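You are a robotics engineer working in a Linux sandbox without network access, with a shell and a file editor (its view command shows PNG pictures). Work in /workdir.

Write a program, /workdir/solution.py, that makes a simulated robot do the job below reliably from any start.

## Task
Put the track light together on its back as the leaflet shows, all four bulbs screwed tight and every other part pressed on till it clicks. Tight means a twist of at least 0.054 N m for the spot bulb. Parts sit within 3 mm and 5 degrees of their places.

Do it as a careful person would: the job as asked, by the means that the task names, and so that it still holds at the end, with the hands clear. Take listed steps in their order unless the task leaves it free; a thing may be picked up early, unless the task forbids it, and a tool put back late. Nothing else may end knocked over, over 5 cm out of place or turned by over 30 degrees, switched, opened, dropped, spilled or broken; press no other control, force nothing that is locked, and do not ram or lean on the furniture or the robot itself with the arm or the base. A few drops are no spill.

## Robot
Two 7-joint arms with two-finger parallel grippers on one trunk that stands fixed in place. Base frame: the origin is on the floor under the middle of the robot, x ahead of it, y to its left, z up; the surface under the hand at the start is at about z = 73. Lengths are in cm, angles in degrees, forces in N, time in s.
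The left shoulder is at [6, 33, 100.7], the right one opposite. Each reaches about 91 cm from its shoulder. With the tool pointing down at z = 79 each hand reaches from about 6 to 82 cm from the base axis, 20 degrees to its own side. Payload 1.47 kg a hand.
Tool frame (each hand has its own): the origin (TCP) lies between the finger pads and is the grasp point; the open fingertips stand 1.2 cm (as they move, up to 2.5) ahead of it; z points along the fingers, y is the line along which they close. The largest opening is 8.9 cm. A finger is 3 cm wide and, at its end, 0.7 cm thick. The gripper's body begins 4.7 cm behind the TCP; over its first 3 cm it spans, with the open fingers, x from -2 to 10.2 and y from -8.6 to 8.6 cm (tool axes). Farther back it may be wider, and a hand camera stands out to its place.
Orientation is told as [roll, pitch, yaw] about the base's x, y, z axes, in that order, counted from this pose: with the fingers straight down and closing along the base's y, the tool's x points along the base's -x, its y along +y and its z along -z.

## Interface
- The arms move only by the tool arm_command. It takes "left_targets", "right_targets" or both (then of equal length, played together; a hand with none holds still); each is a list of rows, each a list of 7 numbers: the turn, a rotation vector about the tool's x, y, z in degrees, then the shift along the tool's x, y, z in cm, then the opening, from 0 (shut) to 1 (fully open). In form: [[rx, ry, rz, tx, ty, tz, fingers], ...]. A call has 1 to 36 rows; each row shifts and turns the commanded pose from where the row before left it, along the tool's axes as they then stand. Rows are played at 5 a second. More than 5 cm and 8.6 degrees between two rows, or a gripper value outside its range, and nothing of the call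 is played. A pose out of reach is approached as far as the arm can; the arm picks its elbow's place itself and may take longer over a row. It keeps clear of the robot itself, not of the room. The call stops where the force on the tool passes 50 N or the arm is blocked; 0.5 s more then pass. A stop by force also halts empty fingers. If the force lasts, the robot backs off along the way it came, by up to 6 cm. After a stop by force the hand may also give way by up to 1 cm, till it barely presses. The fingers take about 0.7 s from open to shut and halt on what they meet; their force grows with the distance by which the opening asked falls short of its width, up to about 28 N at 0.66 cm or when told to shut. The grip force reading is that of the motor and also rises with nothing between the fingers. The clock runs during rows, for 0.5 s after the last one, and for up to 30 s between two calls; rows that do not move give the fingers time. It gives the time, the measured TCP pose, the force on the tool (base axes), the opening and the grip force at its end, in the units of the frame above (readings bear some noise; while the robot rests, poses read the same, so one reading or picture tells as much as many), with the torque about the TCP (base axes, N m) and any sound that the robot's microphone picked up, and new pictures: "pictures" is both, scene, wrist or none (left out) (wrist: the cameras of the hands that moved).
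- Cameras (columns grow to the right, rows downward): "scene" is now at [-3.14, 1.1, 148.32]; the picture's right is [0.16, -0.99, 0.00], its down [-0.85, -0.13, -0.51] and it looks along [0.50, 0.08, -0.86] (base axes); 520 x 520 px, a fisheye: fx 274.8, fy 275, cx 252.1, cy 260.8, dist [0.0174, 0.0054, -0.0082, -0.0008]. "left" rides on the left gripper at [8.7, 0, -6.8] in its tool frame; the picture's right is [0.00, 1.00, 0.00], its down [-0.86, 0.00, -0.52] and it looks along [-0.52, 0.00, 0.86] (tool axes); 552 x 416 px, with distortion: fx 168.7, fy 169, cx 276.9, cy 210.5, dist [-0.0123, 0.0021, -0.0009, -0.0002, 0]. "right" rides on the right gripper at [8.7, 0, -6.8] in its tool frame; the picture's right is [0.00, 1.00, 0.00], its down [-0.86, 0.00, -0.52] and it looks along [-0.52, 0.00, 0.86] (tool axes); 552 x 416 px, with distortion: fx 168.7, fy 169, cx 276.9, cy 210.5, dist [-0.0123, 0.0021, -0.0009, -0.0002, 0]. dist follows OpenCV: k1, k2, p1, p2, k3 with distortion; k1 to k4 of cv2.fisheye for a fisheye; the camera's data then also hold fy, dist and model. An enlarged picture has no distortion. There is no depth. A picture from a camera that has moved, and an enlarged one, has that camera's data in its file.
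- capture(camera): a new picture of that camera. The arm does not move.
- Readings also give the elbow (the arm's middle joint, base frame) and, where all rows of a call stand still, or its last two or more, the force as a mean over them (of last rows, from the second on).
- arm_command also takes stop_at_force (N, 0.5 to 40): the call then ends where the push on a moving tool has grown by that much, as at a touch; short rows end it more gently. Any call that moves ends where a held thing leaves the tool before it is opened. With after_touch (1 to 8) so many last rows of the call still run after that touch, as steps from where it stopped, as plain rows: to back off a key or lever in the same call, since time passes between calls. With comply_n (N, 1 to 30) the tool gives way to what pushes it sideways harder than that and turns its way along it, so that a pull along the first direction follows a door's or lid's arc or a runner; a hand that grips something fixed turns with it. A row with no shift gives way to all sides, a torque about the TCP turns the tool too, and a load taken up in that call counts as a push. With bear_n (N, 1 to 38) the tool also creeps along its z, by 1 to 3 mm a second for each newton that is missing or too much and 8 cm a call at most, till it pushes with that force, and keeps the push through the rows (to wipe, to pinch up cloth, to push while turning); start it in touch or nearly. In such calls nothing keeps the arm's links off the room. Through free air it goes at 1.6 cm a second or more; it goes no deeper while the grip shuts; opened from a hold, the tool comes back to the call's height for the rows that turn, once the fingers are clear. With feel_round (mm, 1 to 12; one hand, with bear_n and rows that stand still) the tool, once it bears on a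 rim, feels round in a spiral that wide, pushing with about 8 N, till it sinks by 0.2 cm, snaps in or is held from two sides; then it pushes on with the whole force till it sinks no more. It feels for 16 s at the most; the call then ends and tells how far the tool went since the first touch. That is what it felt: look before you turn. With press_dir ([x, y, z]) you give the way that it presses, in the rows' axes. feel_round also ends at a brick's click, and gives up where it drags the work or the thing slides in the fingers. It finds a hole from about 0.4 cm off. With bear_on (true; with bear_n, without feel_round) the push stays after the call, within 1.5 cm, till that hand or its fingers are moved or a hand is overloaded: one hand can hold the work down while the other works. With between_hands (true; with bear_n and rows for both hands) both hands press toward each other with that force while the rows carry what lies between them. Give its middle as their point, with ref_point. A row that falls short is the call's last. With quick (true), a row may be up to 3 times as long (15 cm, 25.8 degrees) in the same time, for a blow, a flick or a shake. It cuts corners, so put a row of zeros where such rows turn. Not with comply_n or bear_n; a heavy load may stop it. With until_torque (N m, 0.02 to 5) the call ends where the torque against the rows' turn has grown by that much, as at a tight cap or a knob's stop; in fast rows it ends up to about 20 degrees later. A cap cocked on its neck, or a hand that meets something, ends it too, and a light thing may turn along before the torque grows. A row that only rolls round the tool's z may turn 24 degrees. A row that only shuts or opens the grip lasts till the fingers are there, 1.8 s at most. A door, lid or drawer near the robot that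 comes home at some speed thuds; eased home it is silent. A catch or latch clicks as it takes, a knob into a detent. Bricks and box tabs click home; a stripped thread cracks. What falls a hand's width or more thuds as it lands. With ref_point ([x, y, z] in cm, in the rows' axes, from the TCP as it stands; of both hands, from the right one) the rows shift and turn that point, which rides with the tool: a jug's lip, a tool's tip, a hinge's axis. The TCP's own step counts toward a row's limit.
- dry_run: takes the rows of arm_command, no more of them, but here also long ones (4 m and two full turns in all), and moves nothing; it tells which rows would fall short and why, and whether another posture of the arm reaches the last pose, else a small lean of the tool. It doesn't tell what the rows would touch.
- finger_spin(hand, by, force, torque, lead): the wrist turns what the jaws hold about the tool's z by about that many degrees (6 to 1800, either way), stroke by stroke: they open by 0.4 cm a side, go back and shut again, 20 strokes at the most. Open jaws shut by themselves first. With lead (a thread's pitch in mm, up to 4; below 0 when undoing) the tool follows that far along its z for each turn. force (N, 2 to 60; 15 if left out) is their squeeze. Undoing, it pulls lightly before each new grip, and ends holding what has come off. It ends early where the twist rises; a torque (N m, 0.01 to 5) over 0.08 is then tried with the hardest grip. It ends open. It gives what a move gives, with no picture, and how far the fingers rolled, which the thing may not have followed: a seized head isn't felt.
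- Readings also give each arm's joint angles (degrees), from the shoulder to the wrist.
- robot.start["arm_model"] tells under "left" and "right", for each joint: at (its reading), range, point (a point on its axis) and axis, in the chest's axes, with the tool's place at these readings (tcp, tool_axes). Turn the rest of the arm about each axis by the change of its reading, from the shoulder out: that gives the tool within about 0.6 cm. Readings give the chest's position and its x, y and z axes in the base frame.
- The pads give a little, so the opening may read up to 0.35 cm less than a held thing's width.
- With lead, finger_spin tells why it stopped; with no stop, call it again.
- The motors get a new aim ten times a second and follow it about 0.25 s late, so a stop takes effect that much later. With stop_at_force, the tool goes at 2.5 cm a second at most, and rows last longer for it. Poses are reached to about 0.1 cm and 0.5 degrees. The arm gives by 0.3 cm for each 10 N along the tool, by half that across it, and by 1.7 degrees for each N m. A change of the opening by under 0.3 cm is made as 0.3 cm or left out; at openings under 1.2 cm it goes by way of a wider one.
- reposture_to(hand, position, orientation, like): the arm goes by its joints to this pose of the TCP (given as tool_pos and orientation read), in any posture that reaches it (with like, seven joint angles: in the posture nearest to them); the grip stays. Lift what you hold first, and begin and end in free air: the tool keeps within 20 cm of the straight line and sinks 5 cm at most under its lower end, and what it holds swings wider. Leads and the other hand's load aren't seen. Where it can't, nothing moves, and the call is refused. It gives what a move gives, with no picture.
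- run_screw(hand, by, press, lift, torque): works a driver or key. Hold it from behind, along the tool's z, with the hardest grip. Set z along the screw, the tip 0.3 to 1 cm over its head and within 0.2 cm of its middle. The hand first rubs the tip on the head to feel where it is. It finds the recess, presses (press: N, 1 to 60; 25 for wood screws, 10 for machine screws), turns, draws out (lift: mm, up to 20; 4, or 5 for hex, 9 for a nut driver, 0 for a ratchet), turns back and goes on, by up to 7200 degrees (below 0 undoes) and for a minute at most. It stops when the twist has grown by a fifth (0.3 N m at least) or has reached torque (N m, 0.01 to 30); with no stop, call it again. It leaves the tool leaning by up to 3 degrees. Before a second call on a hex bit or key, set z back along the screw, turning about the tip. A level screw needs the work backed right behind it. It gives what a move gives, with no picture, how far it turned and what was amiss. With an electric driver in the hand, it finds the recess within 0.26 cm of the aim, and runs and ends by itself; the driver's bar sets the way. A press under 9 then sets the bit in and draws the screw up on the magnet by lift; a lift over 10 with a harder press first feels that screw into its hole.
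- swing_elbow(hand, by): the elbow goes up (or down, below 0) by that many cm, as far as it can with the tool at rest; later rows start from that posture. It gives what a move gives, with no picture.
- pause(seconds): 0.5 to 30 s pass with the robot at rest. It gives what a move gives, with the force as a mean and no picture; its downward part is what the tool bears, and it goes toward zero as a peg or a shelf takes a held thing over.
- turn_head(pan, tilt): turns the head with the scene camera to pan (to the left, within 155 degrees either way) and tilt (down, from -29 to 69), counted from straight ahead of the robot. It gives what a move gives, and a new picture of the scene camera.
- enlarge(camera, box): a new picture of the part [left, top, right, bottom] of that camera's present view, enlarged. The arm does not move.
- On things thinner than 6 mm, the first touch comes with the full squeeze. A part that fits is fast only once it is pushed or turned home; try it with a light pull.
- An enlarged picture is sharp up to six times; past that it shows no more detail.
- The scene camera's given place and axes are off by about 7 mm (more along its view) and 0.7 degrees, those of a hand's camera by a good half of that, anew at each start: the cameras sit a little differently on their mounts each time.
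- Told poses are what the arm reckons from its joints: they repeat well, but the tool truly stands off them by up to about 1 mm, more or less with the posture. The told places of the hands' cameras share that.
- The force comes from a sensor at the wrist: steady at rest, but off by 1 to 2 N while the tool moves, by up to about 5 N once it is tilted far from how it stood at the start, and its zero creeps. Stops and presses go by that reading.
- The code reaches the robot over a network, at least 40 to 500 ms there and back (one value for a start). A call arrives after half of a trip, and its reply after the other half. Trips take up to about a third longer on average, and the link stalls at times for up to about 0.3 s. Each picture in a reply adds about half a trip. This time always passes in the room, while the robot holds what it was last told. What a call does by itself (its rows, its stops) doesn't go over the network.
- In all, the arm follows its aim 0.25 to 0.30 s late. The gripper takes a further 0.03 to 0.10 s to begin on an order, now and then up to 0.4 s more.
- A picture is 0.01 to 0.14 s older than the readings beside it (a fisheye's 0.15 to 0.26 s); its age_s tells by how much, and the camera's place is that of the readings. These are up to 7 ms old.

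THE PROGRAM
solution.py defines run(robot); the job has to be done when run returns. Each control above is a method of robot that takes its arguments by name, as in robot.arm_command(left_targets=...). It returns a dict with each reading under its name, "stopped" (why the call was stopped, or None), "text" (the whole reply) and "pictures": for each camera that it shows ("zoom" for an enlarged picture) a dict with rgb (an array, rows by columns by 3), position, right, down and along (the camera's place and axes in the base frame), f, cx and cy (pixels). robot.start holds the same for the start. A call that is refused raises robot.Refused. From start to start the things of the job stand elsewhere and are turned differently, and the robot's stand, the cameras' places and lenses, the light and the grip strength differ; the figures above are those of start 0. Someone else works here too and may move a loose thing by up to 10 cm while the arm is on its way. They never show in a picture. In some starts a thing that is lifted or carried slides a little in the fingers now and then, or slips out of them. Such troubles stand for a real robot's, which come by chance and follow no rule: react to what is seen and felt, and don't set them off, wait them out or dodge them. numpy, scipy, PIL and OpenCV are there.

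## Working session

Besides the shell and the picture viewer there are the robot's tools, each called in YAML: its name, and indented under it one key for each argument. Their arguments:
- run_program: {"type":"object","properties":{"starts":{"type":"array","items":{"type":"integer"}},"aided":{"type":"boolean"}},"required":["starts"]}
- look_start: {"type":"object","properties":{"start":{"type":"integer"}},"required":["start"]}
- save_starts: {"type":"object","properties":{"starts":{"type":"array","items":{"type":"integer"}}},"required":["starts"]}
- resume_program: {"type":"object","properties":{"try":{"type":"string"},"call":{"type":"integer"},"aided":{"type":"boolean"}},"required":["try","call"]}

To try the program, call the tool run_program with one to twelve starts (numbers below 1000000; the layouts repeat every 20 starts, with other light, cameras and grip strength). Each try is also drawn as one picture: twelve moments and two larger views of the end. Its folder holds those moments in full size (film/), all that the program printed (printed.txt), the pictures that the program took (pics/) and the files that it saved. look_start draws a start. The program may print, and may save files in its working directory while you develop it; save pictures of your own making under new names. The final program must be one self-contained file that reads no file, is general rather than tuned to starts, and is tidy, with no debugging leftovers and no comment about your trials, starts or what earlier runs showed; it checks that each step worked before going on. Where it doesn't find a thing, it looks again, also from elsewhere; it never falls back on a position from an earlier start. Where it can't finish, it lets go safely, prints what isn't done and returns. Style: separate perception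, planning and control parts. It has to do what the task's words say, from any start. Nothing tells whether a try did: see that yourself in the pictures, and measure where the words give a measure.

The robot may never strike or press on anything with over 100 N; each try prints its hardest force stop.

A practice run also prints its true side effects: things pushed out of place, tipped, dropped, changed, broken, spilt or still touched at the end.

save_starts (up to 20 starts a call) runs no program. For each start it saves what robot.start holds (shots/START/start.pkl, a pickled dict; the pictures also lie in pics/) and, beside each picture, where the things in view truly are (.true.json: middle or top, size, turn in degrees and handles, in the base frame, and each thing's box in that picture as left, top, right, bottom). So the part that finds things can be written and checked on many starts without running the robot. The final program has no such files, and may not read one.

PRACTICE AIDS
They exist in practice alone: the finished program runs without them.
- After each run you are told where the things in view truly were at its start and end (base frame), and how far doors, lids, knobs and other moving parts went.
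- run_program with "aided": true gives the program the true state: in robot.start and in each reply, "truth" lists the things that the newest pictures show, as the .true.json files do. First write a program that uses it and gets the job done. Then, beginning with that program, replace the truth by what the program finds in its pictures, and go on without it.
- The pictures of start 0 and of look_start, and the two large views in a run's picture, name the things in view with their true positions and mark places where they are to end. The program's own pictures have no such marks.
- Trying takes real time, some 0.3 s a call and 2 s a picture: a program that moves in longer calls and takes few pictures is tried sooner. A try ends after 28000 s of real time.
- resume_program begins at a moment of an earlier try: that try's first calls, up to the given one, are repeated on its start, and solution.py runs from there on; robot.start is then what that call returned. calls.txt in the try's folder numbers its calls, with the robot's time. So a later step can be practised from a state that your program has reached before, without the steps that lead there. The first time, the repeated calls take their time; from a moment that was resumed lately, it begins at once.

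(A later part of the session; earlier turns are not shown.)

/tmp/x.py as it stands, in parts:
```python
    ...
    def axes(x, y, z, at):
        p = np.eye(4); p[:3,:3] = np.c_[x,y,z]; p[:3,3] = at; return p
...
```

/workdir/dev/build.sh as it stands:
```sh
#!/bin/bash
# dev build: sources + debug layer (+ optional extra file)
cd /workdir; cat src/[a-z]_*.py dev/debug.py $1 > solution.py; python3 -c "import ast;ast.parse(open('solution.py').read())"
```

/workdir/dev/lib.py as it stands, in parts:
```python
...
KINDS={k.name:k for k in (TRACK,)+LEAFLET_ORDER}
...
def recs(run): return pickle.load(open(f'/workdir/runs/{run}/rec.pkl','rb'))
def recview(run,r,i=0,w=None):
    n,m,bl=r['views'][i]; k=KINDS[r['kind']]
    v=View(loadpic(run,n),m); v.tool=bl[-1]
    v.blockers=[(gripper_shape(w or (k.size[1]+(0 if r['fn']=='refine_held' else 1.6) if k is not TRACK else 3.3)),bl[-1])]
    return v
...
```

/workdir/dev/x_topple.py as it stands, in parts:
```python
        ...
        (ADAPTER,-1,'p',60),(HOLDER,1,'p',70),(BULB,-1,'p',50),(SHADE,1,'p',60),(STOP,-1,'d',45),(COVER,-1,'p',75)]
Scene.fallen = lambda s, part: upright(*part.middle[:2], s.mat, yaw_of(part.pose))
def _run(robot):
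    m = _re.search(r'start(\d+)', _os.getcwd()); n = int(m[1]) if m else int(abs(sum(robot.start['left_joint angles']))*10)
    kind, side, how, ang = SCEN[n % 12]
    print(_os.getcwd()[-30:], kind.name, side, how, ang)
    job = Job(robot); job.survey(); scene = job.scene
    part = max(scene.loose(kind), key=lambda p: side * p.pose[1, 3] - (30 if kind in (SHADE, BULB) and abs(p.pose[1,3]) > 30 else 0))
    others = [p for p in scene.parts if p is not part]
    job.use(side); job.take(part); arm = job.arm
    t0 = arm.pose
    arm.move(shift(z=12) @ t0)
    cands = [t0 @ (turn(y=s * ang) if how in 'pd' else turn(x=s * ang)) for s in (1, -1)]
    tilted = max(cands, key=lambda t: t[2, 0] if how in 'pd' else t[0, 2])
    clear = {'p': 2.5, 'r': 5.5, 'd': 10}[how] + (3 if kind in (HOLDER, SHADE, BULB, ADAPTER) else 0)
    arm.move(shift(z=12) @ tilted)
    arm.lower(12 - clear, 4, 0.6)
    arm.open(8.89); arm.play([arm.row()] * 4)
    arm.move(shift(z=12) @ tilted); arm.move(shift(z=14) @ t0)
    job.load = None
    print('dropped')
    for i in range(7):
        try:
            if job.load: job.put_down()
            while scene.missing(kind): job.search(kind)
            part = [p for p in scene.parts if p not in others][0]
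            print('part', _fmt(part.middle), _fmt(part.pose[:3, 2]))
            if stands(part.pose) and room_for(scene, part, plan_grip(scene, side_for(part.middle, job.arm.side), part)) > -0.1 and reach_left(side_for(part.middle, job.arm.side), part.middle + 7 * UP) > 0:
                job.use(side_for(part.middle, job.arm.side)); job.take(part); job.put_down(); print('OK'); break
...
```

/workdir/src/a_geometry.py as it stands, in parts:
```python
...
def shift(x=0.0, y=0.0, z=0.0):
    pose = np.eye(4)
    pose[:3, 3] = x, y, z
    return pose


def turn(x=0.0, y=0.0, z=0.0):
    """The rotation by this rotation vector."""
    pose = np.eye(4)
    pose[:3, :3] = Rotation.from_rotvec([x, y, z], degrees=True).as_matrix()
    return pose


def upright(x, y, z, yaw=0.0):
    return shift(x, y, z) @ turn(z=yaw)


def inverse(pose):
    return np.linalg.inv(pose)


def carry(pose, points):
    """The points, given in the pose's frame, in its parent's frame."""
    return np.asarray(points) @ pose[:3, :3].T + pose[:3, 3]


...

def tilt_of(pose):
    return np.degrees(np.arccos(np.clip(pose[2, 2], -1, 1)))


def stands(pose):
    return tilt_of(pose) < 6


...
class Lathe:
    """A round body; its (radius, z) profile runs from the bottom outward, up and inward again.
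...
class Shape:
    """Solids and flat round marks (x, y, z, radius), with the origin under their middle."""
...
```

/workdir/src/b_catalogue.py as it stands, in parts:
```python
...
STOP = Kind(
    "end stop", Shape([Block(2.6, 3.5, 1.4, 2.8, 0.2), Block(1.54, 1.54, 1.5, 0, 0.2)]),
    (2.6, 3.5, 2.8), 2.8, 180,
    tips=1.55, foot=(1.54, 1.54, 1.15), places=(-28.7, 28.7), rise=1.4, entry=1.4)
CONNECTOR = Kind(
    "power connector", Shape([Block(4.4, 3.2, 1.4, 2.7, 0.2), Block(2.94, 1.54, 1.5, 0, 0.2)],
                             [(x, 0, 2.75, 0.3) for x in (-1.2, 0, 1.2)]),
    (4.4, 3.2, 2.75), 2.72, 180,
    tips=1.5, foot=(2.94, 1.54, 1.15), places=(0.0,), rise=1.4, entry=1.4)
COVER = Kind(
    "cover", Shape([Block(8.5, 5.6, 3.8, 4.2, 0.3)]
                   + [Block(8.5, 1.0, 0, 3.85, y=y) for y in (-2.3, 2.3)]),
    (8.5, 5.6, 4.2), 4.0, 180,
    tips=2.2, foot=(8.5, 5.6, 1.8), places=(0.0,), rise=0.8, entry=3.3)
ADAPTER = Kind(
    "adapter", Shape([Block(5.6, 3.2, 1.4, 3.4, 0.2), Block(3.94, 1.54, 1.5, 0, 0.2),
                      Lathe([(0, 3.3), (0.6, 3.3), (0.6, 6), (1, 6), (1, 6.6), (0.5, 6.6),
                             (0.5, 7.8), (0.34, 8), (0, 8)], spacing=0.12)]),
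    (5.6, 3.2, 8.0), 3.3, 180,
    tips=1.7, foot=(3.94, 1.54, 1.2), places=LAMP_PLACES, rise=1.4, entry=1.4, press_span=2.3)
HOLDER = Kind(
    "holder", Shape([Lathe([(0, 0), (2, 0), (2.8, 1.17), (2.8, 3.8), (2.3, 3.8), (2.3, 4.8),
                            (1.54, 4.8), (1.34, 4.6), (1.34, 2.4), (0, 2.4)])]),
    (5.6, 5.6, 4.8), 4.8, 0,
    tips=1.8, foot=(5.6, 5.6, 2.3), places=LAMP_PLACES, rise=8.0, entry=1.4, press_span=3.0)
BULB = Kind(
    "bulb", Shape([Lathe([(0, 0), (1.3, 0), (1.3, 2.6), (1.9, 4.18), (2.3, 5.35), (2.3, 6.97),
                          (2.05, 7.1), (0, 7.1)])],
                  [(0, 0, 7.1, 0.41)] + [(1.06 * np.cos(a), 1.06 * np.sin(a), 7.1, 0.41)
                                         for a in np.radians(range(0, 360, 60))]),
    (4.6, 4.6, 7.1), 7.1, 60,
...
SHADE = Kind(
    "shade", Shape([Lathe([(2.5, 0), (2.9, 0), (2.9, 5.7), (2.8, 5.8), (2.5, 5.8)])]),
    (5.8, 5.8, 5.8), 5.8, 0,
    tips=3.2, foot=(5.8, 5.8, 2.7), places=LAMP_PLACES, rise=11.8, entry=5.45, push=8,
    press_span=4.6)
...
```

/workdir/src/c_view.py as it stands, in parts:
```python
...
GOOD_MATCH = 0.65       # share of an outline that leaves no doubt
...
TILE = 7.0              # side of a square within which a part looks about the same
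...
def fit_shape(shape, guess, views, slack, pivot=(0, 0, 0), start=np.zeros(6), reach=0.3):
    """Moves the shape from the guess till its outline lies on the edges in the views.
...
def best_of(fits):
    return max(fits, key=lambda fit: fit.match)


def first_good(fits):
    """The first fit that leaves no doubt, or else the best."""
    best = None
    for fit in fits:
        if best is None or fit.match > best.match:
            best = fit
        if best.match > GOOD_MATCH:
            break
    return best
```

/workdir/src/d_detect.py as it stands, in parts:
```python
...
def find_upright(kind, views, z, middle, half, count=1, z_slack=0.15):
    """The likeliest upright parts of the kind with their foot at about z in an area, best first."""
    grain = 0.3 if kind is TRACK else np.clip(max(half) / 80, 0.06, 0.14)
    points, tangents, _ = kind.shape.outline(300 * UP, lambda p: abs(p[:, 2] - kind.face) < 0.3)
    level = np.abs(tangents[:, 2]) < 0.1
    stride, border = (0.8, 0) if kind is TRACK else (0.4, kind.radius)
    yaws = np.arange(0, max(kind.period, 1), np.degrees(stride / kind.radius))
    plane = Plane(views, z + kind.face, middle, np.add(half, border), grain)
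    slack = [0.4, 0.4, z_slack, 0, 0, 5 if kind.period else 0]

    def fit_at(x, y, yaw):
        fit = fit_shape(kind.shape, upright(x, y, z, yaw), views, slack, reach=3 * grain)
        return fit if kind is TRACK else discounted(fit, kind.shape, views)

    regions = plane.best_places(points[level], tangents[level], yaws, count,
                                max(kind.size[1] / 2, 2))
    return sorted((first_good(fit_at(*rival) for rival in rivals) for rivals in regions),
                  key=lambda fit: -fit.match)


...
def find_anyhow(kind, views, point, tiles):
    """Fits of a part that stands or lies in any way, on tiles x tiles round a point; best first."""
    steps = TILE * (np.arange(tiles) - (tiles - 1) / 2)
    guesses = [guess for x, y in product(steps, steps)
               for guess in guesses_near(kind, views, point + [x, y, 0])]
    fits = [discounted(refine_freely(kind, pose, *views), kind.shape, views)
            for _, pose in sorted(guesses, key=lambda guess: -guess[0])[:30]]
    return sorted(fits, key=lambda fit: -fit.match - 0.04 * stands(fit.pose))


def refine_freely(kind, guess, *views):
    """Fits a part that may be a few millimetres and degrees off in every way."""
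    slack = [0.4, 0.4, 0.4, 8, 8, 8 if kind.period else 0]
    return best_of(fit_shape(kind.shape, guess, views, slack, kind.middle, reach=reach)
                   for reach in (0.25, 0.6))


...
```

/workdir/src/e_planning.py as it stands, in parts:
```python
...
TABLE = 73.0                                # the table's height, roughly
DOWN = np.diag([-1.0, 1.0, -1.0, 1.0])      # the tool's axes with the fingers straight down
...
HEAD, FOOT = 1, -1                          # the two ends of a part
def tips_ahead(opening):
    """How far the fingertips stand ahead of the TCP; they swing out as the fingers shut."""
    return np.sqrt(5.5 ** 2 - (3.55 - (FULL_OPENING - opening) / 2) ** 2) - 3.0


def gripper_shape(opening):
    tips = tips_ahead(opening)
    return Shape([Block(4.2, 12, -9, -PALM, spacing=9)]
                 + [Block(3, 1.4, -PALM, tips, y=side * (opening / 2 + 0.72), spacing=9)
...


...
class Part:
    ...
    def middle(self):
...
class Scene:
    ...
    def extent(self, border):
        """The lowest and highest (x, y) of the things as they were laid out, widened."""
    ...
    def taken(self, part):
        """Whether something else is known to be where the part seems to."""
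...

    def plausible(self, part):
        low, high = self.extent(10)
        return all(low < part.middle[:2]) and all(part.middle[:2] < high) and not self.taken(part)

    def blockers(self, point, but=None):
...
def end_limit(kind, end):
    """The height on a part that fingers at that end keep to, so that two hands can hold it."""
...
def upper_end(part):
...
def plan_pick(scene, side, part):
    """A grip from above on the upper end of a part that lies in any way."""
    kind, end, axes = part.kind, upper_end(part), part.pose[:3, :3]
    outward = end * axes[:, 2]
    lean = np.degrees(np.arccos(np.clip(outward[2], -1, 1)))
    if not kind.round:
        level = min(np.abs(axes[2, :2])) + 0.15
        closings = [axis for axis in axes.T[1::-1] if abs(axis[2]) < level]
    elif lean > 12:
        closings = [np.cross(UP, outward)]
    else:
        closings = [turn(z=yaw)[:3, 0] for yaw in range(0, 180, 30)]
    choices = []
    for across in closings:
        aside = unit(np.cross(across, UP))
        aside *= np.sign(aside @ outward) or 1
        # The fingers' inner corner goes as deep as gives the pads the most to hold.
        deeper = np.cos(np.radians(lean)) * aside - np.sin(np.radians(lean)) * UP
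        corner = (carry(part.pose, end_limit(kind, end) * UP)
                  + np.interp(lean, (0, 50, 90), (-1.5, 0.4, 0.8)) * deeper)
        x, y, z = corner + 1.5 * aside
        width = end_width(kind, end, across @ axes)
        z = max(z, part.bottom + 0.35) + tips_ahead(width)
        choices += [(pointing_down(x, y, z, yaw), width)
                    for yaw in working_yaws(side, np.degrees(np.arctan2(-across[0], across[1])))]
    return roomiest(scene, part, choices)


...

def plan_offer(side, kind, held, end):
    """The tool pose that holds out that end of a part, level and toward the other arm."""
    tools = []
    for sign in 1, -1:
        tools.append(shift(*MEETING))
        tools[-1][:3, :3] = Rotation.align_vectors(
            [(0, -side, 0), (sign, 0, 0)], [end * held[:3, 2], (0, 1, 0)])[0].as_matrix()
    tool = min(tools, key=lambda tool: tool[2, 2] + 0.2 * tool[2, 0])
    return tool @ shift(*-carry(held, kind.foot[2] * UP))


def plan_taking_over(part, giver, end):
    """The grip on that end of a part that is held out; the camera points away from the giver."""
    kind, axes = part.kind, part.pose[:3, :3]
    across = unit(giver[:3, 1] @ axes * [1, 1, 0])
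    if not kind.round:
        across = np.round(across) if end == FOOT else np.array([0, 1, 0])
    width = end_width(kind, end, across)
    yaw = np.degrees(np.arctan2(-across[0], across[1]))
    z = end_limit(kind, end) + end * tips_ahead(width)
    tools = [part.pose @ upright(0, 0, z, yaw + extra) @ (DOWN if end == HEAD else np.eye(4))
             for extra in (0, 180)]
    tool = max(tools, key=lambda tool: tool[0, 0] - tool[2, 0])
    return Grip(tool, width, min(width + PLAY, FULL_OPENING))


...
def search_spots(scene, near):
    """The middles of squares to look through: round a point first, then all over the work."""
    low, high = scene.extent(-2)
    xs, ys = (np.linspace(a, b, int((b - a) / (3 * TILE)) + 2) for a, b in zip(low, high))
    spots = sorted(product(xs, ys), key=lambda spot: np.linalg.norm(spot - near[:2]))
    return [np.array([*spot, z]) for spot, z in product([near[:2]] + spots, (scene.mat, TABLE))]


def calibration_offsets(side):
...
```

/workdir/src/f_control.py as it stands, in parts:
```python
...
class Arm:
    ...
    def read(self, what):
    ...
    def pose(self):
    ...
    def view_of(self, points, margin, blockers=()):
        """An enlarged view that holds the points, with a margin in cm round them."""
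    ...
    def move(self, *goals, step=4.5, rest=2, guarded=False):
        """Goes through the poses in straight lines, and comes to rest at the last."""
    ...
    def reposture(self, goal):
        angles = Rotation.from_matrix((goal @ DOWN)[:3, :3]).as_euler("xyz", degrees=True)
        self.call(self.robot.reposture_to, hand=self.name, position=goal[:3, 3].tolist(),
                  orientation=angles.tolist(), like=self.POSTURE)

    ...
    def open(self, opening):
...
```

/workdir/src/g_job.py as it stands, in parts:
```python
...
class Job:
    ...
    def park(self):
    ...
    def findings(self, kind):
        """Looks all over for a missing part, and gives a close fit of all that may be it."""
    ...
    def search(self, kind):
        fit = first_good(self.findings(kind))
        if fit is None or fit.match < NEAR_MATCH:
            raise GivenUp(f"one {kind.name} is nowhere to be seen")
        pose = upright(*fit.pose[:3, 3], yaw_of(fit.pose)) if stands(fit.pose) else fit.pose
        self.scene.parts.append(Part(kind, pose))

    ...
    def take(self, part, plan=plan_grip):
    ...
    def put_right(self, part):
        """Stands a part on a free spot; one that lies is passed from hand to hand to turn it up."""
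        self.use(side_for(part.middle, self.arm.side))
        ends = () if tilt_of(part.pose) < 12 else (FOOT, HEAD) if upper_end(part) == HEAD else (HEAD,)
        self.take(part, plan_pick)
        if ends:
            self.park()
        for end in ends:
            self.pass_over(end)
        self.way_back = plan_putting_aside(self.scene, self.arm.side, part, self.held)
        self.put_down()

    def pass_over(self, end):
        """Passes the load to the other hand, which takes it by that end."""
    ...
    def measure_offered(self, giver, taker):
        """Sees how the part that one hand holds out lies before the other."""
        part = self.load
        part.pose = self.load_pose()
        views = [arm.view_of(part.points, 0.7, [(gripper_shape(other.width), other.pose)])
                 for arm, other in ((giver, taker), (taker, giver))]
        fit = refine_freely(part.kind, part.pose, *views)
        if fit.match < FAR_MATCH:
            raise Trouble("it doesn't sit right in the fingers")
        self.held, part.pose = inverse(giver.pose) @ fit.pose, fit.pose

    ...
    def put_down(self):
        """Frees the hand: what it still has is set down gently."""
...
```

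View /tmp/m.png

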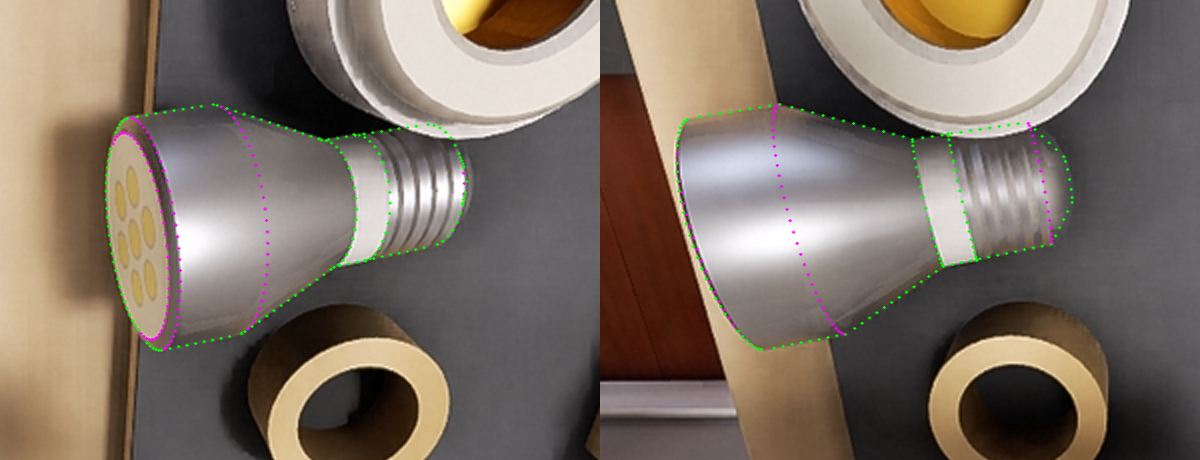

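```bash
cd /workdir && python3 - <<'E'
def sub(f,a,b):
    s=open(f).read(); assert s.count(a)==1,(f,a,s.count(a)); open(f,'w').write(s.replace(a,b))
sub('src/a_geometry.py','UP / 25','UP / 20')
sub('src/a_geometry.py','''def tilt_of(''','''def roll_pitch_yaw(pose):
    yaw = np.degrees(np.arctan2(pose[1, 0], pose[0, 0]))
    rest = turn(z=-yaw) @ pose
    return np.r_[np.degrees(np.arctan2(-rest[[1, 2], [2, 0]], rest[[1, 0], [1, 0]])), yaw]


def tilt_of(''')
f='src/b_catalogue.py'
sub(f,'''Shape([Lathe([(0, 0), (1.3, 0), (1.3, 2.6), (1.9, 4.18), (2.3, 5.35), (2.3, 6.97),
                          (2.05, 7.1), (0, 7.1)])],''','''Shape([Lathe([(0, 0), (0.5, 0), (1.28, 0.6), (1.28, 2.97), (2.3, 5.3), (2.3, 6.97),
                          (2.05, 7.1), (0, 7.1)], [(1.29, 2.25), (1.29, 2.97)])],''')
sub(f,'''Lathe([(2.5, 0), (2.9, 0), (2.9, 5.7), (2.8, 5.8), (2.5, 5.8)])]),''','''Lathe([(2.5, 0), (2.9, 0), (2.9, 5.7), (2.8, 5.8), (2.5, 5.8)],
                          [(2.9, 5.38), (-2.5, 1.4)])]),''')
f='src/d_detect.py'
sub(f,"key=lambda fit: -fit.match - 0.04 * stands(fit.pose))","key=lambda fit: -fit.match)")
sub(f,'''    return best_of(fit_shape(kind.shape, guess, views, slack, kind.middle, reach=reach)
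                   for reach in (0.25, 0.6))''','''    rolls = (0, 20, 40) if kind is BULB else (0,)
    return best_of(fit_shape(kind.shape, guess @ turn(z=roll), views, slack, kind.middle, reach=reach)
                   for roll, reach in product(rolls, (0.25, 0.6)))''')
f='src/c_view.py'
sub(f,'''def first_good(fits):
    """The first fit that leaves no doubt, or else the best."""''','''def first_good(fits, enough=GOOD_MATCH):
    """The first fit that matches well enough, or else the best."""''')
sub(f,'        if best.match > GOOD_MATCH:','        if best.match > enough:')
f='src/e_planning.py'
sub(f,'''    def plausible(self, part):
        low, high = self.extent(10)
        return all(low < part.middle[:2]) and all(part.middle[:2] < high) and not self.taken(part)
''','''    def covers(self, point, border):
        low, high = self.extent(border)
        return all(low < point[:2]) and all(point[:2] < high)

    def plausible(self, part):
        """Whether a part can be there: near the work, and not inside of the mat or another thing."""
        sunk = self.covers(part.middle, 2) and part.bottom < self.mat - 0.5
        return self.covers(part.middle, 18) and not sunk and not self.taken(part)
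''')
sub(f,'''    z = end_limit(kind, end) + end * tips_ahead(width)
    tools = [part.pose @ upright(0, 0, z,''','''    z = end_limit(kind, end) + end * tips_ahead(width)
    # The cover's ends are open, so there the fingers go for its lower leg.
    y = -2.3 * np.sign(axes[2, 1]) if kind is COVER and across[0] else 0
    tools = [part.pose @ upright(0, y, z,''')
sub(f,'''    choices = []
    for across in closings:
''','''    choices = []
    for back, across in product((0, 1.2, 2.4) if lean > 12 else (0,), closings):
''')
sub(f,"x, y, z = corner + 1.5 * aside","x, y, z = corner + (1.5 - back) * aside")
sub(f,'''    """A grip from above on the upper end of a part that lies in any way."""''','''    """A grip from above on a part that lies in any way: on its upper end, where there is room."""''')
sub(f,'''def plan_offer(''','''def plan_passes(part, tool):
    """The ends by which the hands take over a picked part in turn, till one has it by its head."""
    end = upper_end(part)
    tips = carry(inverse(part.pose) @ tool, [(x, 0, tips_ahead(4)) for x in (-1.5, 1.5)])
    other_end_is_free = min(end * (tips[:, 2] - end_limit(part.kind, end))) > -0.7
    if tilt_of(part.pose) < 12 or not other_end_is_free:
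        return ()
    return (FOOT, HEAD) if end == HEAD else (HEAD,)


def plan_offer(''')
sub(f,'''    return [np.array([*spot, z]) for spot, z in product([near[:2]] + spots, (scene.mat, TABLE))]
''','''    return [np.array([*spot, z]) for spot, z in product([near[:2]] + spots, (scene.mat, TABLE))
            if z > TABLE or not scene.covers(np.array(spot), -1.5 * TILE)]
''')
f='src/f_control.py'
sub(f,'''        angles = Rotation.from_matrix((goal @ DOWN)[:3, :3]).as_euler("xyz", degrees=True)
''','')
sub(f,"orientation=angles.tolist()","orientation=roll_pitch_yaw(goal @ DOWN).tolist()")
f='src/g_job.py'
sub(f,'''        ends = () if tilt_of(part.pose) < 12 else (FOOT, HEAD) if upper_end(part) == HEAD else (HEAD,)
        self.take(part, plan_pick)
''','''        self.take(part, plan_pick)
        ends = plan_passes(part, self.arm.pose)
''')
sub(f,'''        views = [arm.view_of(part.points, 0.7, [(gripper_shape(other.width), other.pose)])
                 for arm, other in ((giver, taker), (taker, giver))]
        fit = refine_freely(part.kind, part.pose, *views)
''','''        view = taker.view_of(part.points, 0.7, [(gripper_shape(giver.width), giver.pose)])
        fit = refine_freely(part.kind, part.pose, view)
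''')
sub(f,"first_good(self.findings(kind))","first_good(self.findings(kind), enough=0.56)")
E
cat > /tmp/t8.py <<'E'
exec(open('/workdir/dev/lib.py').read())
for a in ([10,20,30],[-84,-90,-5],[170,90,100],[0,0,-90]):
    p=np.eye(4); p[:3,:3]=Rotation.from_euler('xyz',a,degrees=True).as_matrix(); b=roll_pitch_yaw(p); print(b,np.abs(Rotation.from_euler('xyz',b,degrees=True).as_matrix()-p[:3,:3]).max()<1e-9)
st={}
for run in ('022_start41','022_start44','022_start52'):
    for r in recs(run):
        if r['kind'] not in('bulb','shade') or r['fn']=='find_upright': continue
        k=KINDS[r['kind']]; v=recview(run,r)
        f=globals()[r['fn']](k,r['guess'],v,*r['args'],**r['kw'])
        st.setdefault((r['kind'],r['fn'],bool(r['kw']),len(r['args'])),[]).append(np.r_[r['out'][0][1],f.match,f.pose[:3,3]-r['out'][0][0][:3,3]])
for k,v in st.items(): v=np.array(v); print(k,len(v),'old/new',v[:,:2].mean(0),'min',v[:,:2].min(0),'d mean',v[:,2:].mean(0),'max',abs(v[:,2:]).max(0))
E
python3 /tmp/t8.py
```

```text
[10. 20. 30.] True
[-134.  -90.   45.] True
[115.  90.  45.] True
[ -0.  -0. -90.] True
('bulb', 'refine_standing', False, 0) 12 old/new [0.722 0.804] min [0.693 0.773] d mean [-0.    -0.001 -0.005] max [0.002 0.012 0.008]
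('bulb', 'refine_held', False, 0) 12 old/new [0.711 0.804] min [0.664 0.756] d mean [ 0.001 -0.005  0.004] max [0.009 0.062 0.027]
('bulb', 'refine_standing', True, 0) 12 old/new [0.832 0.776] min [0.789 0.718] d mean [ 0.009 -0.003  0.001] max [0.042 0.095 0.052]
('shade', 'refine_standing', False, 0) 12 old/new [0.881 0.812] min [0.77  0.681] d mean [-0.     0.001  0.   ] max [0.002 0.008 0.001]
('shade', 'refine_held', False, 0) 12 old/new [0.88  0.887] min [0.853 0.859] d mean [-0.    -0.001 -0.002] max [0.    0.003 0.004]
('bulb', 'refine_standing', False, 1) 12 old/new [0.878 0.847] min [0.842 0.809] d mean [-0.    -0.    -0.008] max [0.    0.005 0.011]
('shade', 'refine_standing', True, 0) 24 old/new [0.816 0.705] min [0.764 0.66 ] d mean [-0.    -0.    -0.002] max [0.001 0.005 0.004]
```

```bash
cd /workdir && python3 - <<'E'
s=open('dev/x_topple.py').read()
a=s.index('SCEN ='); b=s.index('Scene.fallen')
s=s[:a]+'''SCEN = [(COVER,-1,'r',70),(ADAPTER,1,'r',40),(BULB,-1,'p',50),(BULB,1,'r',50),(SHADE,-1,'r',60),(STOP,-1,'p',62),
        (STOP,1,'R',50),(CONNECTOR,1,'u',0),(HOLDER,-1,'R',60),(ADAPTER,-1,'R',45),(COVER,-1,'u',0),(SHADE,1,'u',0)]
'''+s[b:]
s=s.replace('''    t0 = arm.pose
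''','''    t0 = arm.pose
    if how == 'u':
        job.park(); job.pass_over(FOOT); job.put_down(); scene.parts.remove(part); job.lost_at = part.middle + [2, 3, 0]
    else: topple(job, kind, how, ang, t0)
''')
a=s.index('    arm.move(shift(z=12) @ t0)'); b=s.index("    print('dropped')")
body=s[a:b]; s=s[:a]+s[b:]
body=body.replace("t[0, 2])","t[0, 2] * (1 if how == 'r' else -1))").replace("{'p': 2.5, 'r': 5.5, 'd': 10}","{'p': 2.0, 'r': 4.5, 'R': 3.5, 'd': 10}").replace("arm.open(8.89);","arm.open(arm.width + 0.5); arm.open(arm.width + 1); arm.open(8.89);")
s+='\ndef topple(job, kind, how, ang, t0):\n    arm = job.arm\n'+body
open('dev/x_topple.py','w').write(s)
E
dev/build.sh dev/x_topple.py
```

```text
(no output)
```

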